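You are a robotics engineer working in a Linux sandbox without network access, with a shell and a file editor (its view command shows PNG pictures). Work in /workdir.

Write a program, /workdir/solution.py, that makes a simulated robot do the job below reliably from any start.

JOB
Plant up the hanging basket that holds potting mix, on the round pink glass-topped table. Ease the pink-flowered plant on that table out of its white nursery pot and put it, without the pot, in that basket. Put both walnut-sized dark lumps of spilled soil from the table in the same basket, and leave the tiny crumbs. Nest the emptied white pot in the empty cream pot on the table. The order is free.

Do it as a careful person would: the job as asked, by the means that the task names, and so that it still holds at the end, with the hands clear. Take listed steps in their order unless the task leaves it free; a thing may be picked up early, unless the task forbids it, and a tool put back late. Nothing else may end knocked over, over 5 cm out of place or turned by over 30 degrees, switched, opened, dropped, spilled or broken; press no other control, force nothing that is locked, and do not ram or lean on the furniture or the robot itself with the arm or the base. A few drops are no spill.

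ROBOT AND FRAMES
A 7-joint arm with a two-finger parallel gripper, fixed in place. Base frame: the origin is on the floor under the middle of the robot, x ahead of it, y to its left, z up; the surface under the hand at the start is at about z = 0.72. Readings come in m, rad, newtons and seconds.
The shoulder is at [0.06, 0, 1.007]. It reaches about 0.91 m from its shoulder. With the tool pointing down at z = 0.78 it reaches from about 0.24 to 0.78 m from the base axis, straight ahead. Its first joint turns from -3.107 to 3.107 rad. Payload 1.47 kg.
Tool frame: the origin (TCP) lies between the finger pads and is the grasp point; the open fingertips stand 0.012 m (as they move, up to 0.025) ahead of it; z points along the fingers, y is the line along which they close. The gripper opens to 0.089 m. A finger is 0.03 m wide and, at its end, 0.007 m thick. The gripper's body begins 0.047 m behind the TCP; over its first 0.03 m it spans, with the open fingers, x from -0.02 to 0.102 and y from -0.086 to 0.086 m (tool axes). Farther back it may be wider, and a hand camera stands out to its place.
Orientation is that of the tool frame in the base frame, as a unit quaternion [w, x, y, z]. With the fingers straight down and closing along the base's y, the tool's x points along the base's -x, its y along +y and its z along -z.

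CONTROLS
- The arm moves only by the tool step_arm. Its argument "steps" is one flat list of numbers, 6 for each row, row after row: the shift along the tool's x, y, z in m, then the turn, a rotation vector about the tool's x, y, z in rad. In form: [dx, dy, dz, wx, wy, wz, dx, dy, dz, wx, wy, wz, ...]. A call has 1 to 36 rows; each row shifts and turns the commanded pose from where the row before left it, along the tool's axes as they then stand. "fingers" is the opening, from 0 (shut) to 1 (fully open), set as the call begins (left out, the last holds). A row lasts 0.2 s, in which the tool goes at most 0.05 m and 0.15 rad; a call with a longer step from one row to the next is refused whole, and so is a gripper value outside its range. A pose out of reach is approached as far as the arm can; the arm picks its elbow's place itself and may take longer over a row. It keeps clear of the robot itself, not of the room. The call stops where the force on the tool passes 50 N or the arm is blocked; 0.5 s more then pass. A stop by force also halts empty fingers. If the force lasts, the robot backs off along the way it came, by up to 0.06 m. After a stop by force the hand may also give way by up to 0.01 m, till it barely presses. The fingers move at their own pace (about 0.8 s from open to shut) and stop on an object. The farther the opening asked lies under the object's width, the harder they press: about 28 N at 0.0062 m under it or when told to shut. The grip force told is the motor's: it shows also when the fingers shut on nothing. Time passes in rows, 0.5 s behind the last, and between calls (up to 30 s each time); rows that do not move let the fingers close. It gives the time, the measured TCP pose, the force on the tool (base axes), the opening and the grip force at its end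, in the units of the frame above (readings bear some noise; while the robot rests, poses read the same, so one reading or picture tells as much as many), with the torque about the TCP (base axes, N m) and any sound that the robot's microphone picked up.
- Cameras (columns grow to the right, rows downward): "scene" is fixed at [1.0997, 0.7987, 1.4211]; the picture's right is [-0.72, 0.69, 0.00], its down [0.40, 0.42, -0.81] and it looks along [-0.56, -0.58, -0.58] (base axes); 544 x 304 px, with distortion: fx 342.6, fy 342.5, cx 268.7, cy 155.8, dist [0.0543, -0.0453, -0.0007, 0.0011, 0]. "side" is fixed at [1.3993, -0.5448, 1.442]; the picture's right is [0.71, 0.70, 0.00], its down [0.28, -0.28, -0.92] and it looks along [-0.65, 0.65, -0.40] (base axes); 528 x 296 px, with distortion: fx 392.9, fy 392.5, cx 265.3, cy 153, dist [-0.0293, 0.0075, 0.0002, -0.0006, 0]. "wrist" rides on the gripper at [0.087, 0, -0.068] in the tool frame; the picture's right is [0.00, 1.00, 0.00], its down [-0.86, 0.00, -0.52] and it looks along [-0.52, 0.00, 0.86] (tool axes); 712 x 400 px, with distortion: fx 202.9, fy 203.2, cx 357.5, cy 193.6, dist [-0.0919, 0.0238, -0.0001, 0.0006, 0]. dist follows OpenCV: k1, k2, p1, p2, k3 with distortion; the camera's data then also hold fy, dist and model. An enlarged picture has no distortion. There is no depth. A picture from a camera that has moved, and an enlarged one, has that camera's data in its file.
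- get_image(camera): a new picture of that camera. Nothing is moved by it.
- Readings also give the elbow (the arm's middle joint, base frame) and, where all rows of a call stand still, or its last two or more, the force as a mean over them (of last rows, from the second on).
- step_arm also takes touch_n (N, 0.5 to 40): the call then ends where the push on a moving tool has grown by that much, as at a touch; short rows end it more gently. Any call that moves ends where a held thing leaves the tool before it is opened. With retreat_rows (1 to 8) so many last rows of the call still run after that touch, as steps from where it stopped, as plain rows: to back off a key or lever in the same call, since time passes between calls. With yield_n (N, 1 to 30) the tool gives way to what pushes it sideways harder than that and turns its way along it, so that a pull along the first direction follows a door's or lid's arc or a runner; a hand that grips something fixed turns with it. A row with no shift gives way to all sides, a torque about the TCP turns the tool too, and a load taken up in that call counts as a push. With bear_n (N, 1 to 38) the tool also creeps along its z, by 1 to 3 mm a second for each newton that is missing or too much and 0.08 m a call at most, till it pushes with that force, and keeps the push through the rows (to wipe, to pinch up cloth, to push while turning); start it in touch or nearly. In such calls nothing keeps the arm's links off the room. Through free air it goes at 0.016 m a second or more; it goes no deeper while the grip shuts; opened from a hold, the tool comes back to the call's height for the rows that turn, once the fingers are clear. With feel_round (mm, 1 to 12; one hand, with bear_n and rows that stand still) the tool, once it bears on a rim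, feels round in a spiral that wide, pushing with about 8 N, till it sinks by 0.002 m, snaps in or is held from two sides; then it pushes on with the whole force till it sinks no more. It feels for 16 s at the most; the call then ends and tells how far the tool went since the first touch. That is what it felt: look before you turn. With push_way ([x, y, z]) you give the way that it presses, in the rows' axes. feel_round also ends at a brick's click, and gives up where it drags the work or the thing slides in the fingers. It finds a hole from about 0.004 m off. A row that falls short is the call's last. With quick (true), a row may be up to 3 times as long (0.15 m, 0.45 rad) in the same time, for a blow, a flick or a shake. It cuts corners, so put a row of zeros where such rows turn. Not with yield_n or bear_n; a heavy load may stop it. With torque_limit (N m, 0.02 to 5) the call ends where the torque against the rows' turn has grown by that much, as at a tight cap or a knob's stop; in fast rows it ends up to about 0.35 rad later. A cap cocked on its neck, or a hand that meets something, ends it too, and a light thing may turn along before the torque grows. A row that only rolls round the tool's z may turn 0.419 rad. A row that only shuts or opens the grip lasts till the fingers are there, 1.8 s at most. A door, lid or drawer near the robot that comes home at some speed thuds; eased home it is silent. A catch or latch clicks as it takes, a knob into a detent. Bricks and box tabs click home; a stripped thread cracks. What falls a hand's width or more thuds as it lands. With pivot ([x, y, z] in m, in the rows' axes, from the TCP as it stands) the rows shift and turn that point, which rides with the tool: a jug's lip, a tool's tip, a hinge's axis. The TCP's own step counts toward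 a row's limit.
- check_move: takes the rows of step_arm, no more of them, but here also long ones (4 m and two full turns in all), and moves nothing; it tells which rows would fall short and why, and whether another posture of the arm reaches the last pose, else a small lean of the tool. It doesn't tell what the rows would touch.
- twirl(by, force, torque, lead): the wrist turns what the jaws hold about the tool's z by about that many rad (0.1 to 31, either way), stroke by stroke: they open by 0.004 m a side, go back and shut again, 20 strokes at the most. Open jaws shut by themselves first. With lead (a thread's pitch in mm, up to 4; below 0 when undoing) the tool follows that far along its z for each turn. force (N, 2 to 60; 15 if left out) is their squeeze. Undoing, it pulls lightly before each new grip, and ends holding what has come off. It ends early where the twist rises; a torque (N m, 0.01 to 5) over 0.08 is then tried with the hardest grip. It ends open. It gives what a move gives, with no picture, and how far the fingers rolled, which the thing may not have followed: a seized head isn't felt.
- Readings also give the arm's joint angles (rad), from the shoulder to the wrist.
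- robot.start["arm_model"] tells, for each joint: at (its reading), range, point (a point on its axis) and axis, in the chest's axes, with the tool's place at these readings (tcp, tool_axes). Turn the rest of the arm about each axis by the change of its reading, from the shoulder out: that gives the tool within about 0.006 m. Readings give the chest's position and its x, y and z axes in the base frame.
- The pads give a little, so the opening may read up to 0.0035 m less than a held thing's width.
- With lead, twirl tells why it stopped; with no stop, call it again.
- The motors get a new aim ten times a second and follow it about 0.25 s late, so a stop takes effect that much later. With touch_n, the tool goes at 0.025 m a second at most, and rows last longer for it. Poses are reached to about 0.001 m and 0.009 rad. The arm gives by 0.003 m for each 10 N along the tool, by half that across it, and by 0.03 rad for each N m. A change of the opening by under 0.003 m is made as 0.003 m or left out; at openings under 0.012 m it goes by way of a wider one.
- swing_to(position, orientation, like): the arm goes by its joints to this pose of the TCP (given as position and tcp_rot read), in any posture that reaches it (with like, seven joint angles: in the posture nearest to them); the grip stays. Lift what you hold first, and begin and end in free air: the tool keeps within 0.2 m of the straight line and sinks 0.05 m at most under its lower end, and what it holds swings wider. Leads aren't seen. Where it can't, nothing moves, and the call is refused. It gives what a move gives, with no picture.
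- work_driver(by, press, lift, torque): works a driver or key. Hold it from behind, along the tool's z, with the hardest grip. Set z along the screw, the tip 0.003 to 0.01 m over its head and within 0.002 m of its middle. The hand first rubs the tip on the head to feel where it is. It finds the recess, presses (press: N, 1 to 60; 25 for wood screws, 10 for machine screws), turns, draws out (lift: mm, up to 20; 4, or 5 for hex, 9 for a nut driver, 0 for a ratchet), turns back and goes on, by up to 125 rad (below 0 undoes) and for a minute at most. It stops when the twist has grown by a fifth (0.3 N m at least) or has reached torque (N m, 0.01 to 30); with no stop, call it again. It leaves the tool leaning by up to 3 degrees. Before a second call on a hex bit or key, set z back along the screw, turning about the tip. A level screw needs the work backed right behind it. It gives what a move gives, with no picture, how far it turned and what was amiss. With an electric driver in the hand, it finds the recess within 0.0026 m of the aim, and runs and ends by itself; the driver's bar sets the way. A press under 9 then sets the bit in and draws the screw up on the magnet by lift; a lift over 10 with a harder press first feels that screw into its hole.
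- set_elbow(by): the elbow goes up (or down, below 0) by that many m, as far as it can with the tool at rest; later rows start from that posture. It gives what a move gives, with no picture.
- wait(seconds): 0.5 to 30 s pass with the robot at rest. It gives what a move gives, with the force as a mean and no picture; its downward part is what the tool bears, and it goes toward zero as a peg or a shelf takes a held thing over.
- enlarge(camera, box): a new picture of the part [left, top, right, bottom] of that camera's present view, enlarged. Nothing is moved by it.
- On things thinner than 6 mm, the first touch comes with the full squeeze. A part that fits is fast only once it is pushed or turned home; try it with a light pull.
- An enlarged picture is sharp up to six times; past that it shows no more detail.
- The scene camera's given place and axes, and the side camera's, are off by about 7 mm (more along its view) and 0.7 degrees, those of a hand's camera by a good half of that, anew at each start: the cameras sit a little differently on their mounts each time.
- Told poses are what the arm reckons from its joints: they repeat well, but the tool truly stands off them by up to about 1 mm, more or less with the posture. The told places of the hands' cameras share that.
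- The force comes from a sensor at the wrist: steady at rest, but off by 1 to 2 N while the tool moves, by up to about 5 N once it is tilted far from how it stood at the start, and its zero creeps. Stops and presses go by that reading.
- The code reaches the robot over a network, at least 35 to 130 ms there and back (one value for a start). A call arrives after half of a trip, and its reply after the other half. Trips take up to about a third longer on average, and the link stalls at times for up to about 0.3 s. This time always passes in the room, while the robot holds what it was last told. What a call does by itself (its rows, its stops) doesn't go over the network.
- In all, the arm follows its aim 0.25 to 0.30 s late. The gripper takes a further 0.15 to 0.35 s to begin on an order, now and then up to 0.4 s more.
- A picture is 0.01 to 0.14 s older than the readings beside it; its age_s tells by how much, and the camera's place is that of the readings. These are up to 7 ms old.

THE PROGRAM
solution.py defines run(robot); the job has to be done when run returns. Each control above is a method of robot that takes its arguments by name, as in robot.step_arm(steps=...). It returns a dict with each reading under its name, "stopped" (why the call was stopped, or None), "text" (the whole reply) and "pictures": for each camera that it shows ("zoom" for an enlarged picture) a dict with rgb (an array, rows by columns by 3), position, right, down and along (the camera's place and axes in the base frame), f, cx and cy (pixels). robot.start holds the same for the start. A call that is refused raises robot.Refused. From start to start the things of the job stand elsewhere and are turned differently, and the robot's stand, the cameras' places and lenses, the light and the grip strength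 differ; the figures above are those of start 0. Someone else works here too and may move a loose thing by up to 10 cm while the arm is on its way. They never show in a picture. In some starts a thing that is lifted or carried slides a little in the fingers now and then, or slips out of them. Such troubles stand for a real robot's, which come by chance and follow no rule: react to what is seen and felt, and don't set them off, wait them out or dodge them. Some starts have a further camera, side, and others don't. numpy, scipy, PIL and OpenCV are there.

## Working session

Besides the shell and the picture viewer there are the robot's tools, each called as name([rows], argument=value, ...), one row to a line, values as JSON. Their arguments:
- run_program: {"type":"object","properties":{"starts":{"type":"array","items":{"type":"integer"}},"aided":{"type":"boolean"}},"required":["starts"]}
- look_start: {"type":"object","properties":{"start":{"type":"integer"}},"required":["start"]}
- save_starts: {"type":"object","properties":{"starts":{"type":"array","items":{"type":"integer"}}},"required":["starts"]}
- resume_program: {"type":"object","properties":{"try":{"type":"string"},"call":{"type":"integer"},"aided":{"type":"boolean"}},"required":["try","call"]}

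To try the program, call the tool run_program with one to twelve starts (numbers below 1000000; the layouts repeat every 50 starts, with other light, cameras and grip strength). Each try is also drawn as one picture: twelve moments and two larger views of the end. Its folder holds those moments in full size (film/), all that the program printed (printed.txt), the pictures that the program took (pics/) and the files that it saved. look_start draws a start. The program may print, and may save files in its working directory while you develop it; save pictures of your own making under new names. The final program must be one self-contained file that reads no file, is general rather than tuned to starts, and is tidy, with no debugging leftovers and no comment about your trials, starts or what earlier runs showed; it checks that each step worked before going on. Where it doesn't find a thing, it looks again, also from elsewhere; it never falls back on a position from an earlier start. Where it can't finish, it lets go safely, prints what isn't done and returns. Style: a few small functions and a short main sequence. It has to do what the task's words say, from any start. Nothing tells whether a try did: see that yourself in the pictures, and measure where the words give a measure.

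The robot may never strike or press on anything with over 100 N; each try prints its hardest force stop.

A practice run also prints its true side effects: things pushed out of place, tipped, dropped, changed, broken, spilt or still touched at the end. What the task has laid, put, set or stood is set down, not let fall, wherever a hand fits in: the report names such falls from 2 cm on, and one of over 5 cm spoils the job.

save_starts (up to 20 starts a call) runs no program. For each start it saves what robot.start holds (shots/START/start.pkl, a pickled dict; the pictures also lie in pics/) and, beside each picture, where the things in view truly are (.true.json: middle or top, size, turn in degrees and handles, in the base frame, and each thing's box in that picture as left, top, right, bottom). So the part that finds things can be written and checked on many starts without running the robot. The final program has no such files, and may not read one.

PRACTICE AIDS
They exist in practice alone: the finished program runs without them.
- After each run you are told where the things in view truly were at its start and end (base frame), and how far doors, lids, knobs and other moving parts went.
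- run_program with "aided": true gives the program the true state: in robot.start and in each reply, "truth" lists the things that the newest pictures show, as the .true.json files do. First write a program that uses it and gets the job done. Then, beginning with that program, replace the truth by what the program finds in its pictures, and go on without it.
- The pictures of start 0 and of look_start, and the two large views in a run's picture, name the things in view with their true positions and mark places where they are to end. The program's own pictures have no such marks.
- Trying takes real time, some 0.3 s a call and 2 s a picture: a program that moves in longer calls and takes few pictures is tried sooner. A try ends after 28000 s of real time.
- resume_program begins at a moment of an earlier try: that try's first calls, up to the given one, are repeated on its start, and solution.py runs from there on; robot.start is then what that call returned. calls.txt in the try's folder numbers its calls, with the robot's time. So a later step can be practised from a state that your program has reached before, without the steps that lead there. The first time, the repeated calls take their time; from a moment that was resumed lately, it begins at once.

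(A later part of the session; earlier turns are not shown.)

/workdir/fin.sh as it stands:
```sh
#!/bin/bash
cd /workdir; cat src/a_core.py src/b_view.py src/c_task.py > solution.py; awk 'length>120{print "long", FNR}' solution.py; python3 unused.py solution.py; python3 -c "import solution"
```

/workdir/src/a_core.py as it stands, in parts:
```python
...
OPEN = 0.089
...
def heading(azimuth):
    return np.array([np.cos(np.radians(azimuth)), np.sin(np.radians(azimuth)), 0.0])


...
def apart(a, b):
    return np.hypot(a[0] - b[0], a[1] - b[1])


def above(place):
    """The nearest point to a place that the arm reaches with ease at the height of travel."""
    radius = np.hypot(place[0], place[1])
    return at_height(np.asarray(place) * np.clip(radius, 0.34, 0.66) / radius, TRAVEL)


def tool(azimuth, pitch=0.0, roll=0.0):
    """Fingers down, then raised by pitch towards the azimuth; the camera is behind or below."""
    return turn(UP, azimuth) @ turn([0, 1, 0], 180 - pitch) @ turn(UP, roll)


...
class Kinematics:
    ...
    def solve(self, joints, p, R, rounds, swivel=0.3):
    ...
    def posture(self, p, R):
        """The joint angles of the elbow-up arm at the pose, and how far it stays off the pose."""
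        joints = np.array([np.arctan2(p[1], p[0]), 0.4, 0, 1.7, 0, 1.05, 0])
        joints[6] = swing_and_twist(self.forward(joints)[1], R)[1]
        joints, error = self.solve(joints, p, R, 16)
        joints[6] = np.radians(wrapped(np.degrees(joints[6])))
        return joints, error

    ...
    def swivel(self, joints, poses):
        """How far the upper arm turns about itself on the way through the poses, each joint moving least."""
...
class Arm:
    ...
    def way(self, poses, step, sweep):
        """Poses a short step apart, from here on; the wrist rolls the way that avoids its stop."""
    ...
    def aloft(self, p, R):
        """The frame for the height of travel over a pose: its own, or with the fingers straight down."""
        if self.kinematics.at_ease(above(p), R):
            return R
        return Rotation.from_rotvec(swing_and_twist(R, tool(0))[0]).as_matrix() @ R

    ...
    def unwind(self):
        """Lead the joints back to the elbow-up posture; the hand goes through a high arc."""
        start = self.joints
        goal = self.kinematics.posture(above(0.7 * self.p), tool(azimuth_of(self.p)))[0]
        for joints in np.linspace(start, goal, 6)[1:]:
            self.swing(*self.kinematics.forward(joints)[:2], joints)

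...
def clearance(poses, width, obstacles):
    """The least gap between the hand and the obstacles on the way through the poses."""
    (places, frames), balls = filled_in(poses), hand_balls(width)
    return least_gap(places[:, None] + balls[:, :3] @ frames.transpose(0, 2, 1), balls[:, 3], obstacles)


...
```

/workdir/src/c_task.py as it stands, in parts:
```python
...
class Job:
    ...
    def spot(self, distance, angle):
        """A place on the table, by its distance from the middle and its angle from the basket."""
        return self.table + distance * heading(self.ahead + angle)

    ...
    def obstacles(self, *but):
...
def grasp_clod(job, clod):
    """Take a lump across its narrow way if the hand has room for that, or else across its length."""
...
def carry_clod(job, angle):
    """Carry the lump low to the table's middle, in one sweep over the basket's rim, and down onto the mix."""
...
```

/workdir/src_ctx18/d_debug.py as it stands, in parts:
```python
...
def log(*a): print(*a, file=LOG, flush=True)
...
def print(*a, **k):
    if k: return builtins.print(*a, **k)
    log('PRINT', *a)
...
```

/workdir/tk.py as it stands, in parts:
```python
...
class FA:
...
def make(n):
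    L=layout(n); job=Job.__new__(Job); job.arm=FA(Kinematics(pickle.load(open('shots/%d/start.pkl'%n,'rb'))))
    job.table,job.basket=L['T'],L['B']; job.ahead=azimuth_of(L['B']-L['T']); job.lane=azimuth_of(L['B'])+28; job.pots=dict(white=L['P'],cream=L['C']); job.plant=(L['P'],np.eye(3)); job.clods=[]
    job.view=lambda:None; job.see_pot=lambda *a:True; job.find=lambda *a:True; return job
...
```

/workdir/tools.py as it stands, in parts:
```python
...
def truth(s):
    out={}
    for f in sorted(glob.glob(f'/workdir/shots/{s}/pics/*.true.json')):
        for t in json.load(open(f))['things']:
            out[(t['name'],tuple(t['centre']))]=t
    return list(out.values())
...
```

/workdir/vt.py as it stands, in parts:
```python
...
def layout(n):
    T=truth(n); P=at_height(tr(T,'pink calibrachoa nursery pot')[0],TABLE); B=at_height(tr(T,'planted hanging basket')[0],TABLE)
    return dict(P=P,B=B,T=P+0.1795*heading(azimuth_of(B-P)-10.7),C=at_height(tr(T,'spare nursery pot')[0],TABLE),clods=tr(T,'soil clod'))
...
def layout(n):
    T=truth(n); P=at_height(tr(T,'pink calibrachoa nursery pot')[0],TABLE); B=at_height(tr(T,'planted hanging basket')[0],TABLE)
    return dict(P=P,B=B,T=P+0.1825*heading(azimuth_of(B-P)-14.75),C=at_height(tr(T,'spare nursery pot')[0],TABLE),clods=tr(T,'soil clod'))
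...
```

```bash
cd /workdir && head -5 vt.py && cat > tx.py <<'E'
from tk import *
import time
class TA(FA):
    off=Arm.off
    def travel(s,p,R,w):
        s.p,s.R=above(p),Arm.aloft(s,p,R); s.joints=s.kinematics.posture(s.p,s.R)[0]; s.follow([(p,R)])
    def follow(s,P,**k):
        for p,R in Arm.way(s,P,0.006,0.03)[1:]:
            s.joints,_=s.kinematics.solve(s.joints,p,R,2,swivel=1); s.most=max(s.most,abs(s.joints[2]))
        s.p,s.R=np.array(P[-1][0]),P[-1][1]
    def lower(s,z,f): pass
def one(n):
    L=layout(n); job=make(n); job.arm=TA(job.arm.kinematics); job.jar=job.spot(0.235,84); job.planted=False
    job.arm.p,job.arm.R=np.array([0.4,0,1.07]),tool(0)
    cl=[t for t in truth(n) if t['name']=='soil clod']; cl.sort(key=lambda t:-apart(t['centre'],L['P'])); out=[]
    job.hulls=lambda *a:0
    class Ev:
        def __init__(s,*a): pass
        def share(s,*a): return 1
    G=grasp_clod.__globals__; G['Evidence']=Ev; G['close_on_clod']=lambda *a:True
    for k,t in enumerate(cl):
        if np.hypot(*t['centre'][:2])>0.53: continue
        for dz in (-5,5):
            job.clods=[np.array(c['centre']) for c in cl[k+1:]]; fl=t['yaw']+(18 if t['size'][0]>0.045 else 10)+dz
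            G['measure_clod']=lambda j,c:(np.array(t['centre']),(0.038,0.045),fl); res=[]
            for on in (0,1):
                job.arm.kinematics.swivel=(lambda *a:0) if not on else (lambda *a:Kinematics.swivel(job.arm.kinematics,*a)); job.arm.most=0; t0=time.time()
                try:
                    grasp_clod(job,None); R=job.arm.R; g=1000*clearance([(job.arm.p,R)]*2,0.06,job.obstacles()); a=job.arm.most; carry_clod(job,98+36*k)
                    res.append('%.1f/%.1f p%.0f %s g%.0f'%(a,job.arm.most,np.degrees(np.arccos(-R[2,2])),'L' if abs(R[:,1]@heading(fl))>0.7 else 'n',g))
                except Setback as e: res.append('NO')
            if res[0]!=res[1] or job.arm.most>1.2: print(n,k,dz,' -> '.join(res),'%.0fs'%(time.time()-t0),flush=True)
            out.append(job.arm.most)
    return out
if __name__=='__main__':
    from multiprocessing import Pool
    R=Pool(2).map(one,range(50)); print(np.round(sorted(sum(R,[])),1))
E
time timeout 560 python3 tx.py
```

```text
from tools import *
import time
exec(open('/workdir/src/a_core.py').read()+open('/workdir/src/b_view.py').read())
np.set_printoptions(precision=3,suppress=True,linewidth=200)
def tr(T,n): return [np.array(t['centre']) for t in T if t['name']==n]
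12 1 -5 0.8/1.0 p40 n g13 -> 0.8/0.9 p40 n g13 4s
16 1 5 1.8/2.7 p48 n g20 -> 0.6/0.7 p40 n g10 2s
12 1 5 0.7/0.9 p40 n g14 -> 0.7/0.8 p40 n g14 3s
24 1 -5 1.8/3.2 p48 n g7 -> 0.1/0.2 p32 L g14 2s
24 1 5 1.8/1.9 p48 n g7 -> 0.7/0.8 p48 n g15 2s
35 1 -5 2.1/2.8 p40 n g16 -> 0.4/0.5 p32 n g10 3s
35 1 5 1.2/1.2 p40 n g17 -> 0.4/0.5 p32 n g10 2s
[0.1 0.1 0.1 0.1 0.1 0.1 0.1 0.1 0.1 0.1 0.1 0.1 0.1 0.1 0.1 0.1 0.1 0.1 0.1 0.1 0.2 0.2 0.2 0.2 0.2 0.2 0.2 0.2 0.2 0.2 0.2 0.2 0.2 0.2 0.2 0.2 0.2 0.2 0.2 0.2 0.2 0.2 0.2 0.2 0.2 0.2 0.3 0.3 0.3
 0.3 0.3 0.3 0.3 0.3 0.3 0.3 0.3 0.3 0.3 0.3 0.3 0.4 0.4 0.4 0.4 0.4 0.4 0.5 0.5 0.6 0.6 0.6 0.7 0.7 0.8 0.8 0.8 0.8 0.8 0.8 0.8 0.9]/workdir/tx.py:30: RuntimeWarning: invalid value encountered in arccos
  res.append('%.1f/%.1f p%.0f %s g%.0f'%(a,job.arm.most,np.degrees(np.arccos(-R[2,2])),'L' if abs(R[:,1]@heading(fl))>0.7 else 'n',g))
/workdir/tx.py:30: RuntimeWarning: invalid value encountered in arccos
  res.append('%.1f/%.1f p%.0f %s g%.0f'%(a,job.arm.most,np.degrees(np.arccos(-R[2,2])),'L' if abs(R[:,1]@heading(fl))>0.7 else 'n',g))

real	3m18.245s
user	6m24.461s
sys	0m0.184s
```

```bash
cd /workdir; cat > src/p24.py <<'E'
def probe(robot):
    arm = Arm(robot)
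    for _ in range(2):
        try: arm.travel(np.array([0.58, 0.12, 1.07]), tool(90), OPEN); break
        except (Setback, robot.Refused) as e: log('PRINT', e)
    log('J', np.round(arm.joints, 2))
E
./b.sh a_core.py b_view.py c_task.py d_debug.py p24.py
```

```text
(no output)
```

resume_program(try="143_start136", call=87, aided=false)

```text
start 136: the program ran to its end; ended at 185 s after 8 calls; force stops 0; side effects: none; picture: runs/147_start136/film.png
truly, at the start (base frame, m): planted hanging basket middle [0.643, 0.415, 0.798], turned -35.0 degrees; soil clod middle [0.404, 0.049, 0.736], turned -166.0 degrees; soil clod middle [0.546, 0.142, 0.732], turned -136.0 degrees; pink calibrachoa nursery pot middle [0.378, 0.193, 0.781], turned -165.0 degrees; spare nursery pot middle [0.672, 0.092, 0.781], turned -45.0 degrees; plant label middle [0.382, 0.409, 0.89], turned 51.0 degrees; pink calibrachoa shoots middle [0.376, 0.256, 0.901], turned to 0.2 degrees (shut 0.0, open -50.0); plant food jar lid middle [0.36, 0.428, 0.88], turned -39.0 degrees; pink calibrachoa shoots middle [0.307, 0.202, 0.874], turned to 0.2 degrees (shut 0.0, open -50.0); pink calibrachoa shoots middle [0.438, 0.189, 0.904], turned to 0.1 degrees (shut 0.0, open -50.0); pink calibrachoa shoots middle [0.383, 0.132, 0.896], turned to 0.1 degrees (shut 0.0, open -50.0); plant food jar middle [0.36, 0.428, 0.803], turned -39.0 degrees
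truly, at the end (base frame, m): planted hanging basket middle [0.643, 0.415, 0.798], turned -35.0 degrees; soil clod middle [0.569, 0.417, 0.813], turned -21.0 degrees; soil clod middle [0.554, 0.439, 0.8], turned 146.0 degrees; pink calibrachoa nursery pot middle [0.378, 0.193, 0.781], turned -165.0 degrees; spare nursery pot middle [0.672, 0.092, 0.781], turned -45.0 degrees; pink calibrachoa shoots middle [0.438, 0.19, 0.904], turned to 0.1 degrees (shut 0.0, open -50.0); pink calibrachoa shoots middle [0.384, 0.132, 0.896], turned to -0.3 degrees (shut 0.0, open -50.0); pink calibrachoa shoots middle [0.376, 0.256, 0.901], turned to 0.2 degrees (shut 0.0, open -50.0); pink calibrachoa shoots middle [0.307, 0.202, 0.874], turned to 0.2 degrees (shut 0.0, open -50.0); plant label middle [0.382, 0.409, 0.89], turned 51.0 degrees; plant food jar lid middle [0.36, 0.428, 0.88], turned -39.0 degrees
truly, parts that move: pink calibrachoa shoots turns from 0 (shut) to -50 (open) degrees: 0.2 at the start, 0.2 to 0.2 on the way, 0.2 at the end; pink calibrachoa shoots turns from 0 (shut) to -50 (open) degrees: 0.2 at the start, 0.2 to 0.2 on the way, 0.2 at the end; pink calibrachoa shoots turns from 0 (shut) to -50 (open) degrees: 0.1 at the start, 0.1 to 0.1 on the way, 0.1 at the end; pink calibrachoa shoots turns from 0 (shut) to -50 (open) degrees: 0.1 at the start, -0.3 to 0.1 on the way, -0.3 at the end
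```

```bash
cd /workdir; cut -c1-160 runs/147_start136/log.txt
```

```text
START None []
1 (556 391 920) F0,-0,-0 w47.7/0 j 3.1 -1.5 1.2  out of reach, approached as far as the arm can=row 1 (row 1: joint 1 at its end (1 is at the shoulder); sho
2 (570 277 1124) F-0,0,-1 w47.7/0 j 2.6 -1.3 0.3 
3 (497 208 1259) F-0,-0,-1 w47.7/0 j 2.1 -0.9 -0.5 
4 (414 220 1284) F-1,-0,-1 w47.7/0 j 1.6 -0.6 -1.4 
5 (383 263 1206) F0,0,-1 w47.7/0 j 1.1 -0.3 -2.2 
6 (389 273 1070) F0,0,-0 w47.7/0 j 0.7 0.0 -3.1 
PRINT the arm fell short
7 (580 120 1070) F0,-0,-1 w47.7/0 j 0.3 -0.1 1.8 
8 (580 120 1070) F0,0,-0 w89.0/0 j 0.3 -0.1 1.8 
J [ 0.29  0.19 -0.06  1.51  0.    1.44  1.79]
```

```bash
cd /workdir && sed -i 's/tool(azimuth_of(self.p)))\[0\]/tool(azimuth_of(-self.p)))[0]/' src/a_core.py && grep -n "azimuth_of(-self.p)" src/a_core.py && ./fin.sh; rm -rf src_ctx19; cp -r src src_ctx19
```

```text
291:        goal = self.kinematics.posture(above(0.7 * self.p), tool(azimuth_of(-self.p)))[0]
unused run
```

run_program(starts=[137,138,139,140,141,142,143,144,145,146], aided=false)

```text
start 137: the program ran to its end; ended at 425 s after 226 calls; force stops 0; side effects: none; picture: runs/148_start137/film.png
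truly, at the start (base frame, m): planted hanging basket middle [0.312, 0.698, 0.798], turned 10.0 degrees; soil clod middle [0.501, 0.286, 0.738], turned -172.0 degrees; soil clod middle [0.5, 0.398, 0.732], turned -9.0 degrees; pink calibrachoa nursery pot middle [0.281, 0.354, 0.781], turned -120.0 degrees; spare nursery pot middle [0.56, 0.49, 0.781], turned 0.0 degrees; pink calibrachoa shoots middle [0.328, 0.314, 0.896], turned to 0.1 degrees (shut 0.0, open -50.0); pink calibrachoa shoots middle [0.225, 0.31, 0.874], turned to 0.2 degrees (shut 0.0, open -50.0); pink calibrachoa shoots middle [0.326, 0.394, 0.904], turned to 0.1 degrees (shut 0.0, open -50.0)
truly, at the end (base frame, m): pink calibrachoa plant middle [0.303, 0.79, 0.841], turned -31.0 degrees; planted hanging basket middle [0.312, 0.698, 0.798], turned 10.0 degrees; soil clod middle [0.241, 0.664, 0.787], turned -53.0 degrees; soil clod middle [0.259, 0.634, 0.811], turned 1.0 degrees; pink calibrachoa nursery pot middle [0.558, 0.49, 0.818], turned -155.0 degrees; spare nursery pot middle [0.558, 0.49, 0.781], turned 0.0 degrees; pink calibrachoa shoots middle [0.314, 0.748, 0.968], turned to 0.1 degrees (shut 0.0, open -50.0); pink calibrachoa shoots middle [0.23, 0.797, 0.939], turned to -5.3 degrees (shut 0.0, open -50.0); plant label middle [0.131, 0.509, 0.89], turned 96.0 degrees; plant food jar lid middle [0.102, 0.507, 0.88], turned 6.0 degrees; pink calibrachoa shoots middle [0.354, 0.817, 0.97], turned to 0.5 degrees (shut 0.0, open -50.0); pink calibrachoa shoots middle [0.278, 0.867, 0.955], turned to 0.7 degrees (shut 0.0, open -50.0); plant food jar middle [0.102, 0.507, 0.803], turned 6.0 degrees; basket hanger cord middle [0.175, 0.579, 0.723]; basket hanger hook middle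 [0.105, 0.625, 0.723], turned 60.0 degrees
truly, parts that move: pink calibrachoa shoots turns from 0 (shut) to -50 (open) degrees: 0.1 at the start, 0.1 to 0.1 on the way, 0.1 at the end; pink calibrachoa shoots turns from 0 (shut) to -50 (open) degrees: 0.2 at the start, 0.2 to 0.2 on the way, 0.2 at the end; pink calibrachoa shoots turns from 0 (shut) to -50 (open) degrees: 0.1 at the start, 0.1 to 0.1 on the way, 0.1 at the end; pink calibrachoa shoots turns from 0 (shut) to -50 (open) degrees: 0.2 at the start, 0.2 to 0.2 on the way, 0.2 at the end; pink calibrachoa shoots turns from 0 (shut) to -50 (open) degrees: -7.1 at the start, -7.1 to -7.1 on the way, -7.1 at the end; pink calibrachoa shoots turns from 0 (shut) to -50 (open) degrees: 0.2 at the start, 0.2 to 0.2 on the way, 0.2 at the end; pink calibrachoa shoots turns from 0 (shut) to -50 (open) degrees: 0.2 at the start, 0.2 to 0.2 on the way, 0.2 at the end; pink calibrachoa shoots turns from 0 (shut) to -50 (open) degrees: 0.3 at the start, 0.3 to 0.3 on the way, 0.3 at the end

start 138: the program ran to its end; ended at 472 s after 245 calls; force stops 0; side effects: none; picture: runs/148_start138/film.png
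truly, at the start (base frame, m): pink calibrachoa plant middle [0.413, 0.229, 0.776], turned -45.0 degrees; planted hanging basket middle [0.679, 0.45, 0.798], turned -35.0 degrees; soil clod middle [0.481, 0.11, 0.736], turned -20.0 degrees; soil clod middle [0.619, 0.042, 0.732], turned 71.0 degrees; pink calibrachoa nursery pot middle [0.413, 0.229, 0.781], turned -165.0 degrees; spare nursery pot middle [0.707, 0.128, 0.781], turned -45.0 degrees; pink calibrachoa shoots middle [0.419, 0.167, 0.896], turned to 0.1 degrees (shut 0.0, open -50.0); pink calibrachoa shoots middle [0.343, 0.237, 0.874], turned to 0.2 degrees (shut 0.0, open -50.0); pink calibrachoa shoots middle [0.411, 0.292, 0.901], turned to 0.2 degrees (shut 0.0, open -50.0); pink calibrachoa shoots middle [0.473, 0.225, 0.904], turned to 0.1 degrees (shut 0.0, open -50.0); plant label middle [0.417, 0.444, 0.89], turned 51.0 degrees
truly, at the end (base frame, m): pink calibrachoa plant middle [0.723, 0.532, 0.849], turned -68.0 degrees; planted hanging basket middle [0.679, 0.45, 0.798], turned -35.0 degrees; soil clod middle [0.601, 0.46, 0.806], turned -17.0 degrees; soil clod middle [0.602, 0.481, 0.789], turned 166.0 degrees; pink calibrachoa nursery pot middle [0.706, 0.126, 0.818], turned 171.0 degrees; spare nursery pot middle [0.706, 0.126, 0.781], turned -43.0 degrees; plant label middle [0.417, 0.444, 0.89], turned 51.0 degrees; plant food jar lid middle [0.395, 0.464, 0.88], turned -39.0 degrees; pink calibrachoa shoots middle [0.699, 0.482, 0.972], turned to -0.4 degrees (shut 0.0, open -50.0); pink calibrachoa shoots middle [0.663, 0.573, 0.949], turned to -6.8 degrees (shut 0.0, open -50.0); pink calibrachoa shoots middle [0.772, 0.514, 0.98], turned to 0.6 degrees (shut 0.0, open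 -50.0); plant food jar middle [0.395, 0.464, 0.803], turned -39.0 degrees; pink calibrachoa shoots middle [0.742, 0.6, 0.97], turned to 0.8 degrees (shut 0.0, open -50.0); basket hanger cord middle [0.498, 0.462, 0.723]; basket hanger hook middle [0.481, 0.545, 0.723], turned 15.0 degrees; soil crumb middle [0.382, 0.29, 0.725], turned -45.0 degrees
truly, parts that move: pink calibrachoa shoots turns from 0 (shut) to -50 (open) degrees: 0.1 at the start, -5.7 to 0.1 on the way, -5.7 at the end; pink calibrachoa shoots turns from 0 (shut) to -50 (open) degrees: 0.2 at the start, 0.2 to 0.2 on the way, 0.2 at the end; pink calibrachoa shoots turns from 0 (shut) to -50 (open) degrees: 0.2 at the start, 0.2 to 0.2 on the way, 0.2 at the end; pink calibrachoa shoots turns from 0 (shut) to -50 (open) degrees: 0.1 at the start, 0.1 to 0.1 on the way, 0.1 at the end; pink calibrachoa shoots turns from 0 (shut) to -50 (open) degrees: 0.3 at the start, 0.3 to 0.3 on the way, 0.3 at the end; pink calibrachoa shoots turns from 0 (shut) to -50 (open) degrees: -9.9 at the start, -9.9 to -9.9 on the way, -9.9 at the end; pink calibrachoa shoots turns from 0 (shut) to -50 (open) degrees: 0.1 at the start, 0.1 to 0.1 on the way, 0.1 at the end; pink calibrachoa shoots turns from 0 (shut) to -50 (open) degrees: 0.2 at the start, 0.2 to 0.2 on the way, 0.2 at the end
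gather_clod: the lump is no longer there

start 139: the program ran to its end; ended at 439 s after 239 calls; force stops 0; side effects: none; picture: runs/148_start139/film.png
truly, at the start (base frame, m): pink calibrachoa plant middle [0.378, 0.193, 0.776], turned -45.0 degrees; planted hanging basket middle [0.643, 0.415, 0.798], turned -35.0 degrees; soil clod middle [0.562, 0.111, 0.736], turned -140.0 degrees; soil clod middle [0.494, 0.148, 0.732], turned -156.0 degrees; pink calibrachoa nursery pot middle [0.378, 0.193, 0.781], turned -165.0 degrees; spare nursery pot middle [0.672, 0.092, 0.781], turned -45.0 degrees; pink calibrachoa shoots middle [0.376, 0.256, 0.901], turned to 0.2 degrees (shut 0.0, open -50.0); plant label middle [0.382, 0.409, 0.89], turned 51.0 degrees; plant food jar lid middle [0.36, 0.428, 0.88], turned -39.0 degrees; pink calibrachoa shoots middle [0.307, 0.202, 0.874], turned to 0.2 degrees (shut 0.0, open -50.0); pink calibrachoa shoots middle [0.438, 0.189, 0.904], turned to 0.1 degrees (shut 0.0, open -50.0); pink calibrachoa shoots middle [0.383, 0.132, 0.896], turned to 0.1 degrees (shut 0.0, open -50.0); plant food jar middle [0.36, 0.428, 0.803], turned -39.0 degrees
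truly, at the end (base frame, m): pink calibrachoa plant middle [0.682, 0.49, 0.839], turned -66.0 degrees; planted hanging basket middle [0.643, 0.415, 0.798], turned -35.0 degrees; soil clod middle [0.563, 0.438, 0.799], turned -51.0 degrees; soil clod middle [0.573, 0.388, 0.818], turned -117.0 degrees; pink calibrachoa nursery pot middle [0.668, 0.091, 0.818], turned 174.0 degrees; spare nursery pot middle [0.668, 0.092, 0.781], turned -39.0 degrees; pink calibrachoa shoots middle [0.673, 0.457, 0.97], turned to -0.5 degrees (shut 0.0, open -50.0); pink calibrachoa shoots middle [0.63, 0.543, 0.937], turned to -4.6 degrees (shut 0.0, open -50.0); plant label middle [0.382, 0.409, 0.89], turned 51.0 degrees; plant food jar lid middle [0.36, 0.428, 0.88], turned -39.0 degrees; pink calibrachoa shoots middle [0.745, 0.49, 0.966], turned to 0.5 degrees (shut 0.0, open -50.0); pink calibrachoa shoots middle [0.711, 0.574, 0.947], turned to 1.0 degrees (shut 0.0, open -50.0); plant food jar middle [0.36, 0.428, 0.803], turned -39.0 degrees; basket hanger cord middle [0.462, 0.427, 0.723]; basket hanger hook middle [0.445, 0.509, 0.723], turned 15.0 degrees; soil crumb middle [0.346, 0.255, 0.725], turned -45.0 degrees
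truly, parts that move: pink calibrachoa shoots turns from 0 (shut) to -50 (open) degrees: 0.2 at the start, 0.2 to 0.2 on the way, 0.2 at the end; pink calibrachoa shoots turns from 0 (shut) to -50 (open) degrees: 0.2 at the start, 0.2 to 0.2 on the way, 0.2 at the end; pink calibrachoa shoots turns from 0 (shut) to -50 (open) degrees: 0.1 at the start, 0.1 to 0.1 on the way, 0.1 at the end; pink calibrachoa shoots turns from 0 (shut) to -50 (open) degrees: 0.1 at the start, 0.1 to 0.1 on the way, 0.1 at the end; pink calibrachoa shoots turns from 0 (shut) to -50 (open) degrees: -9.9 at the start, -9.9 to -9.9 on the way, -9.9 at the end; pink calibrachoa shoots turns from 0 (shut) to -50 (open) degrees: 0.2 at the start, 0.2 to 0.2 on the way, 0.2 at the end; pink calibrachoa shoots turns from 0 (shut) to -50 (open) degrees: 0.1 at the start, 0.1 to 0.1 on the way, 0.1 at the end; pink calibrachoa shoots turns from 0 (shut) to -50 (open) degrees: 0.2 at the start, 0.2 to 0.2 on the way, 0.2 at the end
gather_clod: the lump is no longer there

start 140: the program ran to its end; ended at 401 s after 219 calls; force stops 0; side effects: none; picture: runs/148_start140/film.png
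truly, at the start (base frame, m): pink calibrachoa plant middle [0.342, 0.228, 0.776], turned -45.0 degrees; planted hanging basket middle [0.608, 0.45, 0.798], turned -35.0 degrees; soil clod middle [0.442, 0.074, 0.736], turned -45.0 degrees; soil clod middle [0.482, 0.161, 0.732], turned -16.0 degrees; pink calibrachoa nursery pot middle [0.342, 0.229, 0.781], turned -165.0 degrees; spare nursery pot middle [0.636, 0.128, 0.781], turned -45.0 degrees; pink calibrachoa shoots middle [0.348, 0.167, 0.896], turned to 0.1 degrees (shut 0.0, open -50.0); pink calibrachoa shoots middle [0.403, 0.225, 0.904], turned to 0.1 degrees (shut 0.0, open -50.0); pink calibrachoa shoots middle [0.341, 0.292, 0.901], turned to 0.2 degrees (shut 0.0, open -50.0); pink calibrachoa shoots middle [0.272, 0.237, 0.874], turned to 0.2 degrees (shut 0.0, open -50.0); plant label middle [0.346, 0.444, 0.89], turned 51.0 degrees; plant food jar lid middle [0.324, 0.464, 0.88], turned -39.0 degrees
truly, at the end (base frame, m): pink calibrachoa plant middle [0.643, 0.532, 0.841], turned -57.0 degrees; planted hanging basket middle [0.608, 0.45, 0.798], turned -35.0 degrees; soil clod middle [0.522, 0.467, 0.801], turned -27.0 degrees; soil clod middle [0.541, 0.429, 0.817], turned 102.0 degrees; pink calibrachoa nursery pot middle [0.634, 0.127, 0.817], turned 172.0 degrees; spare nursery pot middle [0.635, 0.127, 0.781], turned -43.0 degrees; pink calibrachoa shoots middle [0.66, 0.508, 0.972], turned to -0.5 degrees (shut 0.0, open -50.0); pink calibrachoa shoots middle [0.599, 0.585, 0.941], turned to -3.0 degrees (shut 0.0, open -50.0); plant label middle [0.346, 0.444, 0.89], turned 51.0 degrees; plant food jar lid middle [0.324, 0.464, 0.88], turned -39.0 degrees; pink calibrachoa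 shoots middle [0.725, 0.55, 0.954], turned to 0.6 degrees (shut 0.0, open -50.0); pink calibrachoa shoots middle [0.678, 0.627, 0.937], turned to 0.9 degrees (shut 0.0, open -50.0); plant food jar middle [0.324, 0.464, 0.803], turned -39.0 degrees; basket hanger cord middle [0.427, 0.462, 0.723]; basket hanger hook middle [0.41, 0.545, 0.723], turned 15.0 degrees; soil crumb middle [0.311, 0.29, 0.725], turned -45.0 degrees
truly, parts that move: pink calibrachoa shoots turns from 0 (shut) to -50 (open) degrees: 0.1 at the start, 0.1 to 0.1 on the way, 0.1 at the end; pink calibrachoa shoots turns from 0 (shut) to -50 (open) degrees: 0.1 at the start, 0.1 to 0.1 on the way, 0.1 at the end; pink calibrachoa shoots turns from 0 (shut) to -50 (open) degrees: 0.2 at the start, 0.2 to 0.2 on the way, 0.2 at the end; pink calibrachoa shoots turns from 0 (shut) to -50 (open) degrees: 0.2 at the start, 0.2 to 0.2 on the way, 0.2 at the end; pink calibrachoa shoots turns from 0 (shut) to -50 (open) degrees: -9.6 at the start, -9.6 to -9.6 on the way, -9.6 at the end; pink calibrachoa shoots turns from 0 (shut) to -50 (open) degrees: 0.2 at the start, 0.2 to 0.2 on the way, 0.2 at the end; pink calibrachoa shoots turns from 0 (shut) to -50 (open) degrees: 0.1 at the start, 0.1 to 0.1 on the way, 0.1 at the end; pink calibrachoa shoots turns from 0 (shut) to -50 (open) degrees: 0.2 at the start, 0.2 to 0.2 on the way, 0.2 at the end

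start 141: the program ran to its end; ended at 444 s after 236 calls; force stops 0; side effects: none; picture: runs/148_start141/film.png
truly, at the start (base frame, m): pink calibrachoa plant middle [0.449, 0.193, 0.776], turned -45.0 degrees; planted hanging basket middle [0.714, 0.415, 0.798], turned -35.0 degrees; soil clod middle [0.595, 0.075, 0.736], turned 112.0 degrees; soil clod middle [0.59, 0.174, 0.732], turned 177.0 degrees; pink calibrachoa nursery pot middle [0.448, 0.193, 0.781], turned -165.0 degrees; spare nursery pot middle [0.742, 0.092, 0.781], turned -45.0 degrees; pink calibrachoa shoots middle [0.454, 0.132, 0.896], turned to 0.1 degrees (shut 0.0, open -50.0); pink calibrachoa shoots middle [0.509, 0.189, 0.904], turned to 0.1 degrees (shut 0.0, open -50.0); pink calibrachoa shoots middle [0.378, 0.202, 0.874], turned to 0.2 degrees (shut 0.0, open -50.0); pink calibrachoa shoots middle [0.447, 0.256, 0.901], turned to 0.2 degrees (shut 0.0, open -50.0)
truly, at the end (base frame, m): pink calibrachoa plant middle [0.763, 0.498, 0.844], turned -70.0 degrees; planted hanging basket middle [0.714, 0.415, 0.798], turned -35.0 degrees; soil clod middle [0.639, 0.442, 0.799], turned 128.0 degrees; soil clod middle [0.639, 0.416, 0.804], turned 145.0 degrees; pink calibrachoa nursery pot middle [0.743, 0.092, 0.818], turned 163.0 degrees; spare nursery pot middle [0.743, 0.092, 0.781], turned -45.0 degrees; plant label middle [0.452, 0.409, 0.89], turned 51.0 degrees; plant food jar lid middle [0.43, 0.428, 0.88], turned -39.0 degrees; pink calibrachoa shoots middle [0.746, 0.461, 0.972], turned to -0.3 degrees (shut 0.0, open -50.0); pink calibrachoa shoots middle [0.712, 0.55, 0.943], turned to -7.3 degrees (shut 0.0, open -50.0); plant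 food jar middle [0.43, 0.428, 0.803], turned -39.0 degrees; pink calibrachoa shoots middle [0.82, 0.49, 0.972], turned to 0.5 degrees (shut 0.0, open -50.0); pink calibrachoa shoots middle [0.793, 0.576, 0.956], turned to 0.8 degrees (shut 0.0, open -50.0); basket hanger cord middle [0.533, 0.427, 0.723]; basket hanger hook middle [0.516, 0.51, 0.723], turned 15.0 degrees; soil crumb middle [0.371, 0.307, 0.725], turned -45.0 degrees
truly, parts that move: pink calibrachoa shoots turns from 0 (shut) to -50 (open) degrees: 0.1 at the start, 0.1 to 0.1 on the way, 0.1 at the end; pink calibrachoa shoots turns from 0 (shut) to -50 (open) degrees: 0.1 at the start, 0.1 to 0.1 on the way, 0.1 at the end; pink calibrachoa shoots turns from 0 (shut) to -50 (open) degrees: 0.2 at the start, 0.2 to 0.2 on the way, 0.2 at the end; pink calibrachoa shoots turns from 0 (shut) to -50 (open) degrees: 0.2 at the start, 0.2 to 0.2 on the way, 0.2 at the end; pink calibrachoa shoots turns from 0 (shut) to -50 (open) degrees: -6.5 at the start, -6.5 to -6.5 on the way, -6.5 at the end; pink calibrachoa shoots turns from 0 (shut) to -50 (open) degrees: 0.1 at the start, 0.1 to 0.1 on the way, 0.1 at the end; pink calibrachoa shoots turns from 0 (shut) to -50 (open) degrees: 0.2 at the start, 0.2 to 0.2 on the way, 0.2 at the end; pink calibrachoa shoots turns from 0 (shut) to -50 (open) degrees: 0.2 at the start, 0.2 to 0.2 on the way, 0.2 at the end
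gather_clod: something is in the hand's way

start 142: the program ran to its end; ended at 417 s after 220 calls; force stops 0; side effects: none; picture: runs/148_start142/film.png
truly, at the start (base frame, m): pink calibrachoa plant middle [0.378, 0.193, 0.776], turned -45.0 degrees; planted hanging basket middle [0.643, 0.415, 0.798], turned -35.0 degrees; soil clod middle [0.564, 0.035, 0.736], turned 42.0 degrees; soil clod middle [0.501, 0.068, 0.732], turned 128.0 degrees; pink calibrachoa nursery pot middle [0.378, 0.193, 0.781], turned -165.0 degrees; spare nursery pot middle [0.672, 0.092, 0.781], turned -45.0 degrees; pink calibrachoa shoots middle [0.376, 0.256, 0.901], turned to 0.2 degrees (shut 0.0, open -50.0); plant label middle [0.382, 0.409, 0.89], turned 51.0 degrees; pink calibrachoa shoots middle [0.438, 0.189, 0.904], turned to 0.1 degrees (shut 0.0, open -50.0); plant food jar lid middle [0.36, 0.428, 0.88], turned -39.0 degrees; pink calibrachoa shoots middle [0.307, 0.202, 0.874], turned to 0.2 degrees (shut 0.0, open -50.0); pink calibrachoa shoots middle [0.383, 0.132, 0.896], turned to 0.1 degrees (shut 0.0, open -50.0); plant food jar middle [0.36, 0.428, 0.803], turned -39.0 degrees
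truly, at the end (base frame, m): pink calibrachoa plant middle [0.696, 0.494, 0.84], turned -61.0 degrees; planted hanging basket middle [0.643, 0.415, 0.798], turned -35.0 degrees; soil clod middle [0.568, 0.446, 0.799], turned 129.0 degrees; soil clod middle [0.562, 0.41, 0.812], turned 176.0 degrees; pink calibrachoa nursery pot middle [0.67, 0.092, 0.818], turned 167.0 degrees; spare nursery pot middle [0.671, 0.092, 0.781], turned -45.0 degrees; plant label middle [0.382, 0.409, 0.89], turned 51.0 degrees; plant food jar lid middle [0.36, 0.428, 0.88], turned -39.0 degrees; pink calibrachoa shoots middle [0.67, 0.556, 0.942], turned to -3.7 degrees (shut 0.0, open -50.0); pink calibrachoa shoots middle [0.726, 0.475, 0.969], turned to -0.5 degrees (shut 0.0, open -50.0); plant food jar middle [0.36, 0.428, 0.803], turned -39.0 degrees; pink calibrachoa shoots middle [0.792, 0.509, 0.942], turned to 0.5 degrees (shut 0.0, open -50.0); pink calibrachoa shoots middle [0.75, 0.589, 0.926], turned to 0.9 degrees (shut 0.0, open -50.0); basket hanger cord middle [0.462, 0.427, 0.723]; basket hanger hook middle [0.445, 0.509, 0.723], turned 15.0 degrees; soil crumb middle [0.3, 0.307, 0.725], turned -45.0 degrees
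truly, parts that move: pink calibrachoa shoots turns from 0 (shut) to -50 (open) degrees: 0.2 at the start, 0.2 to 0.2 on the way, 0.2 at the end; pink calibrachoa shoots turns from 0 (shut) to -50 (open) degrees: 0.1 at the start, 0.1 to 0.1 on the way, 0.1 at the end; pink calibrachoa shoots turns from 0 (shut) to -50 (open) degrees: 0.2 at the start, 0.2 to 0.2 on the way, 0.2 at the end; pink calibrachoa shoots turns from 0 (shut) to -50 (open) degrees: 0.1 at the start, 0.1 to 0.1 on the way, 0.1 at the end; pink calibrachoa shoots turns from 0 (shut) to -50 (open) degrees: -8.9 at the start, -8.9 to -8.9 on the way, -8.9 at the end; pink calibrachoa shoots turns from 0 (shut) to -50 (open) degrees: 0.2 at the start, 0.2 to 0.2 on the way, 0.2 at the end; pink calibrachoa shoots turns from 0 (shut) to -50 (open) degrees: 0.1 at the start, 0.1 to 0.1 on the way, 0.1 at the end; pink calibrachoa shoots turns from 0 (shut) to -50 (open) degrees: 0.2 at the start, 0.2 to 0.2 on the way, 0.2 at the end

start 143: the program ran to its end; ended at 403 s after 218 calls; force stops 0; side effects: none; picture: runs/148_start143/film.png
truly, at the start (base frame, m): pink calibrachoa plant middle [0.378, 0.193, 0.776], turned -45.0 degrees; planted hanging basket middle [0.643, 0.415, 0.798], turned -35.0 degrees; soil clod middle [0.472, 0.054, 0.736], turned 145.0 degrees; soil clod middle [0.552, 0.0, 0.732], turned -78.0 degrees; pink calibrachoa nursery pot middle [0.378, 0.193, 0.781], turned -165.0 degrees; spare nursery pot middle [0.672, 0.092, 0.781], turned -45.0 degrees; pink calibrachoa shoots middle [0.438, 0.189, 0.904], turned to 0.1 degrees (shut 0.0, open -50.0); pink calibrachoa shoots middle [0.376, 0.256, 0.901], turned to 0.2 degrees (shut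 0.0, open -50.0); pink calibrachoa shoots middle [0.383, 0.132, 0.896], turned to 0.1 degrees (shut 0.0, open -50.0); pink calibrachoa shoots middle [0.307, 0.202, 0.874], turned to 0.2 degrees (shut 0.0, open -50.0); plant label middle [0.382, 0.409, 0.89], turned 51.0 degrees; plant food jar lid middle [0.36, 0.428, 0.88], turned -39.0 degrees; plant food jar middle [0.36, 0.428, 0.803], turned -39.0 degrees
truly, at the end (base frame, m): pink calibrachoa plant middle [0.684, 0.501, 0.845], turned -65.0 degrees; planted hanging basket middle [0.643, 0.415, 0.798], turned -35.0 degrees; soil clod middle [0.569, 0.391, 0.814], turned 158.0 degrees; soil clod middle [0.564, 0.452, 0.801], turned -29.0 degrees; pink calibrachoa nursery pot middle [0.671, 0.092, 0.816], turned 175.0 degrees; spare nursery pot middle [0.671, 0.092, 0.781], turned -41.0 degrees; pink calibrachoa shoots middle [0.665, 0.46, 0.972], turned to -0.5 degrees (shut 0.0, open -50.0); pink calibrachoa shoots middle [0.625, 0.546, 0.943], turned to -7.1 degrees (shut 0.0, open -50.0); plant label middle [0.382, 0.409, 0.89], turned 51.0 degrees; plant food jar lid middle [0.36, 0.428, 0.88], turned -39.0 degrees; pink calibrachoa shoots middle [0.737, 0.495, 0.976], turned to 0.5 degrees (shut 0.0, open -50.0); pink calibrachoa shoots middle [0.703, 0.579, 0.96], turned to 1.0 degrees (shut 0.0, open -50.0); plant food jar middle [0.36, 0.428, 0.803], turned -39.0 degrees; basket hanger cord middle [0.462, 0.427, 0.723]; basket hanger hook middle [0.445, 0.509, 0.723], turned 15.0 degrees; soil crumb middle [0.3, 0.307, 0.725], turned -45.0 degrees
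truly, parts that move: pink calibrachoa shoots turns from 0 (shut) to -50 (open) degrees: 0.1 at the start, 0.1 to 0.1 on the way, 0.1 at the end; pink calibrachoa shoots turns from 0 (shut) to -50 (open) degrees: 0.2 at the start, 0.2 to 0.2 on the way, 0.2 at the end; pink calibrachoa shoots turns from 0 (shut) to -50 (open) degrees: 0.1 at the start, 0.1 to 0.1 on the way, 0.1 at the end; pink calibrachoa shoots turns from 0 (shut) to -50 (open) degrees: 0.2 at the start, 0.2 to 0.2 on the way, 0.2 at the end; pink calibrachoa shoots turns from 0 (shut) to -50 (open) degrees: -8.8 at the start, -8.8 to -8.8 on the way, -8.8 at the end; pink calibrachoa shoots turns from 0 (shut) to -50 (open) degrees: 0.1 at the start, 0.1 to 0.1 on the way, 0.1 at the end; pink calibrachoa shoots turns from 0 (shut) to -50 (open) degrees: 0.2 at the start, 0.2 to 0.2 on the way, 0.2 at the end; pink calibrachoa shoots turns from 0 (shut) to -50 (open) degrees: 0.2 at the start, 0.2 to 0.2 on the way, 0.2 at the end

start 144: the program ran to its end; ended at 423 s after 226 calls; force stops 0; side effects: none; picture: runs/148_start144/film.png
truly, at the start (base frame, m): pink calibrachoa plant middle [0.413, 0.158, 0.776], turned -45.0 degrees; planted hanging basket middle [0.679, 0.379, 0.798], turned -35.0 degrees; soil clod middle [0.513, 0.042, 0.736], turned -7.0 degrees; soil clod middle [0.567, 0.1, 0.732], turned 144.0 degrees; pink calibrachoa nursery pot middle [0.413, 0.158, 0.781], turned -165.0 degrees; spare nursery pot middle [0.707, 0.057, 0.781], turned -45.0 degrees; pink calibrachoa shoots middle [0.419, 0.096, 0.896], turned to 0.1 degrees (shut 0.0, open -50.0)
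truly, at the end (base frame, m): pink calibrachoa plant middle [0.727, 0.453, 0.844], turned -70.0 degrees; planted hanging basket middle [0.679, 0.38, 0.798], turned -35.0 degrees; soil clod middle [0.607, 0.379, 0.812], turned 48.0 degrees; soil clod middle [0.604, 0.413, 0.79], turned 172.0 degrees; pink calibrachoa nursery pot middle [0.703, 0.053, 0.818], turned 171.0 degrees; spare nursery pot middle [0.703, 0.054, 0.781], turned -43.0 degrees; pink calibrachoa shoots middle [0.712, 0.421, 0.973], turned to -0.6 degrees (shut 0.0, open -50.0); plant label middle [0.417, 0.374, 0.89], turned 51.0 degrees; pink calibrachoa shoots middle [0.676, 0.509, 0.939], turned to -4.7 degrees (shut 0.0, open -50.0); plant food jar lid middle [0.395, 0.393, 0.88], turned -39.0 degrees; pink calibrachoa shoots middle [0.786, 0.449, 0.972], turned to 0.5 degrees (shut 0.0, open -50.0); pink calibrachoa shoots middle [0.759, 0.534, 0.953], turned to 0.6 degrees (shut 0.0, open -50.0); plant food jar middle [0.395, 0.393, 0.803], turned -39.0 degrees; basket hanger cord middle [0.498, 0.392, 0.723]; basket hanger hook middle [0.481, 0.474, 0.723], turned 15.0 degrees; soil crumb middle [0.382, 0.219, 0.725], turned -45.0 degrees
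truly, parts that move: pink calibrachoa shoots turns from 0 (shut) to -50 (open) degrees: 0.1 at the start, 0.1 to 0.1 on the way, 0.1 at the end; pink calibrachoa shoots turns from 0 (shut) to -50 (open) degrees: 0.1 at the start, 0.1 to 0.1 on the way, 0.1 at the end; pink calibrachoa shoots turns from 0 (shut) to -50 (open) degrees: 0.1 at the start, 0.1 to 0.1 on the way, 0.1 at the end; pink calibrachoa shoots turns from 0 (shut) to -50 (open) degrees: 0.2 at the start, 0.2 to 0.2 on the way, 0.2 at the end; pink calibrachoa shoots turns from 0 (shut) to -50 (open) degrees: 0.2 at the start, 0.2 to 0.2 on the way, 0.2 at the end; pink calibrachoa shoots turns from 0 (shut) to -50 (open) degrees: -9.5 at the start, -9.5 to -9.5 on the way, -9.5 at the end; pink calibrachoa shoots turns from 0 (shut) to -50 (open) degrees: 0.2 at the start, 0.2 to 0.2 on the way, 0.2 at the end; pink calibrachoa shoots turns from 0 (shut) to -50 (open) degrees: 0.1 at the start, 0.1 to 0.1 on the way, 0.1 at the end

start 145: the program ran to its end; ended at 391 s after 219 calls; force stops 0; side effects: none; picture: runs/148_start145/film.png
truly, at the start (base frame, m): pink calibrachoa plant middle [0.413, 0.229, 0.776], turned -45.0 degrees; planted hanging basket middle [0.679, 0.45, 0.798], turned -35.0 degrees; soil clod middle [0.567, 0.08, 0.736], turned 101.0 degrees; soil clod middle [0.52, 0.158, 0.732], turned -108.0 degrees; pink calibrachoa nursery pot middle [0.413, 0.229, 0.781], turned -165.0 degrees; spare nursery pot middle [0.707, 0.128, 0.781], turned -45.0 degrees; plant food jar lid middle [0.395, 0.464, 0.88], turned -39.0 degrees; plant label middle [0.417, 0.444, 0.89], turned 51.0 degrees; pink calibrachoa shoots middle [0.343, 0.237,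 0.874], turned to 0.2 degrees (shut 0.0, open -50.0); pink calibrachoa shoots middle [0.411, 0.292, 0.901], turned to 0.2 degrees (shut 0.0, open -50.0); plant food jar middle [0.395, 0.464, 0.803], turned -39.0 degrees; pink calibrachoa shoots middle [0.419, 0.167, 0.896], turned to 0.1 degrees (shut 0.0, open -50.0); pink calibrachoa shoots middle [0.473, 0.225, 0.904], turned to 0.1 degrees (shut 0.0, open -50.0)
truly, at the end (base frame, m): pink calibrachoa plant middle [0.724, 0.526, 0.843], turned -60.0 degrees; planted hanging basket middle [0.679, 0.45, 0.798], turned -35.0 degrees; soil clod middle [0.602, 0.478, 0.799], turned 140.0 degrees; soil clod middle [0.605, 0.435, 0.815], turned -8.0 degrees; pink calibrachoa nursery pot middle [0.707, 0.126, 0.817], turned 170.0 degrees; spare nursery pot middle [0.707, 0.126, 0.781], turned -43.0 degrees; plant label middle [0.417, 0.444, 0.89], turned 51.0 degrees; plant food jar lid middle [0.395, 0.464, 0.88], turned -39.0 degrees; pink calibrachoa shoots middle [0.722, 0.505, 0.976], turned to -0.6 degrees (shut 0.0, open -50.0); pink calibrachoa shoots middle [0.672, 0.583, 0.94], turned to -6.6 degrees (shut 0.0, open -50.0); plant food jar middle [0.395, 0.464, 0.803], turned -39.0 degrees; pink calibrachoa shoots middle [0.791, 0.543, 0.966], turned to 0.4 degrees (shut 0.0, open -50.0); pink calibrachoa shoots middle [0.749, 0.622, 0.942], turned to 0.9 degrees (shut 0.0, open -50.0); basket hanger cord middle [0.498, 0.462, 0.723]; basket hanger hook middle [0.481, 0.545, 0.723], turned 15.0 degrees; soil crumb middle [0.381, 0.289, 0.725], turned -45.0 degrees
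truly, parts that move: pink calibrachoa shoots turns from 0 (shut) to -50 (open) degrees: 0.2 at the start, 0.2 to 0.2 on the way, 0.2 at the end; pink calibrachoa shoots turns from 0 (shut) to -50 (open) degrees: 0.2 at the start, 0.2 to 0.2 on the way, 0.2 at the end; pink calibrachoa shoots turns from 0 (shut) to -50 (open) degrees: 0.1 at the start, -7.2 to 0.1 on the way, -7.2 at the end; pink calibrachoa shoots turns from 0 (shut) to -50 (open) degrees: 0.1 at the start, 0.1 to 0.1 on the way, 0.1 at the end; pink calibrachoa shoots turns from 0 (shut) to -50 (open) degrees: 0.3 at the start, 0.3 to 0.3 on the way, 0.3 at the end; pink calibrachoa shoots turns from 0 (shut) to -50 (open) degrees: -10.2 at the start, -11.2 to -10.2 on the way, -11.2 at the end; pink calibrachoa shoots turns from 0 (shut) to -50 (open) degrees: 0.2 at the start, 0.2 to 0.2 on the way, 0.2 at the end; pink calibrachoa shoots turns from 0 (shut) to -50 (open) degrees: 0.2 at the start, 0.2 to 0.2 on the way, 0.2 at the end

start 146: the program ran to its end; ended at 456 s after 245 calls; force stops 0; side effects: none; picture: runs/148_start146/film.png
truly, at the start (base frame, m): pink calibrachoa plant middle [0.413, 0.158, 0.776], turned -45.0 degrees; planted hanging basket middle [0.679, 0.379, 0.798], turned -35.0 degrees; soil clod middle [0.58, 0.011, 0.736], turned -18.0 degrees; soil clod middle [0.561, 0.09, 0.732], turned 126.0 degrees; pink calibrachoa nursery pot middle [0.413, 0.158, 0.781], turned -165.0 degrees; spare nursery pot middle [0.707, 0.057, 0.781], turned -45.0 degrees; pink calibrachoa shoots middle [0.419, 0.096, 0.896], turned to 0.1 degrees (shut 0.0, open -50.0); pink calibrachoa shoots middle [0.473, 0.154, 0.904], turned to 0.1 degrees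 (shut 0.0, open -50.0); pink calibrachoa shoots middle [0.343, 0.167, 0.874], turned to 0.2 degrees (shut 0.0, open -50.0); pink calibrachoa shoots middle [0.412, 0.221, 0.901], turned to 0.2 degrees (shut 0.0, open -50.0)
truly, at the end (base frame, m): pink calibrachoa plant middle [0.725, 0.464, 0.845], turned -69.0 degrees; planted hanging basket middle [0.679, 0.379, 0.798], turned -35.0 degrees; soil clod middle [0.595, 0.402, 0.802], turned -19.0 degrees; soil clod middle [0.593, 0.375, 0.814], turned -139.0 degrees; pink calibrachoa nursery pot middle [0.704, 0.054, 0.818], turned 172.0 degrees; spare nursery pot middle [0.704, 0.053, 0.781], turned -45.0 degrees; pink calibrachoa shoots middle [0.711, 0.423, 0.973], turned to -0.4 degrees (shut 0.0, open -50.0); plant label middle [0.417, 0.374, 0.89], turned 51.0 degrees; pink calibrachoa shoots middle [0.674, 0.513, 0.945], turned to -5.4 degrees (shut 0.0, open -50.0); plant food jar lid middle [0.395, 0.393, 0.88], turned -39.0 degrees; pink calibrachoa shoots middle [0.785, 0.453, 0.973], turned to 0.4 degrees (shut 0.0, open -50.0); pink calibrachoa shoots middle [0.756, 0.54, 0.959], turned to 0.9 degrees (shut 0.0, open -50.0); plant food jar middle [0.395, 0.393, 0.803], turned -39.0 degrees; basket hanger cord middle [0.498, 0.392, 0.723]; basket hanger hook middle [0.481, 0.474, 0.723], turned 15.0 degrees; soil crumb middle [0.382, 0.219, 0.725], turned -45.0 degrees
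truly, parts that move: pink calibrachoa shoots turns from 0 (shut) to -50 (open) degrees: 0.1 at the start, 0.1 to 0.1 on the way, 0.1 at the end; pink calibrachoa shoots turns from 0 (shut) to -50 (open) degrees: 0.1 at the start, 0.1 to 0.1 on the way, 0.1 at the end; pink calibrachoa shoots turns from 0 (shut) to -50 (open) degrees: 0.2 at the start, 0.2 to 0.2 on the way, 0.2 at the end; pink calibrachoa shoots turns from 0 (shut) to -50 (open) degrees: 0.2 at the start, 0.2 to 0.2 on the way, 0.2 at the end; pink calibrachoa shoots turns from 0 (shut) to -50 (open) degrees: -9.4 at the start, -9.4 to -9.4 on the way, -9.4 at the end; pink calibrachoa shoots turns from 0 (shut) to -50 (open) degrees: 0.2 at the start, 0.2 to 0.2 on the way, 0.2 at the end; pink calibrachoa shoots turns from 0 (shut) to -50 (open) degrees: 0.1 at the start, 0.1 to 0.1 on the way, 0.1 at the end; pink calibrachoa shoots turns from 0 (shut) to -50 (open) degrees: 0.2 at the start, 0.2 to 0.2 on the way, 0.2 at the end
gather_clod: missed the lump
```

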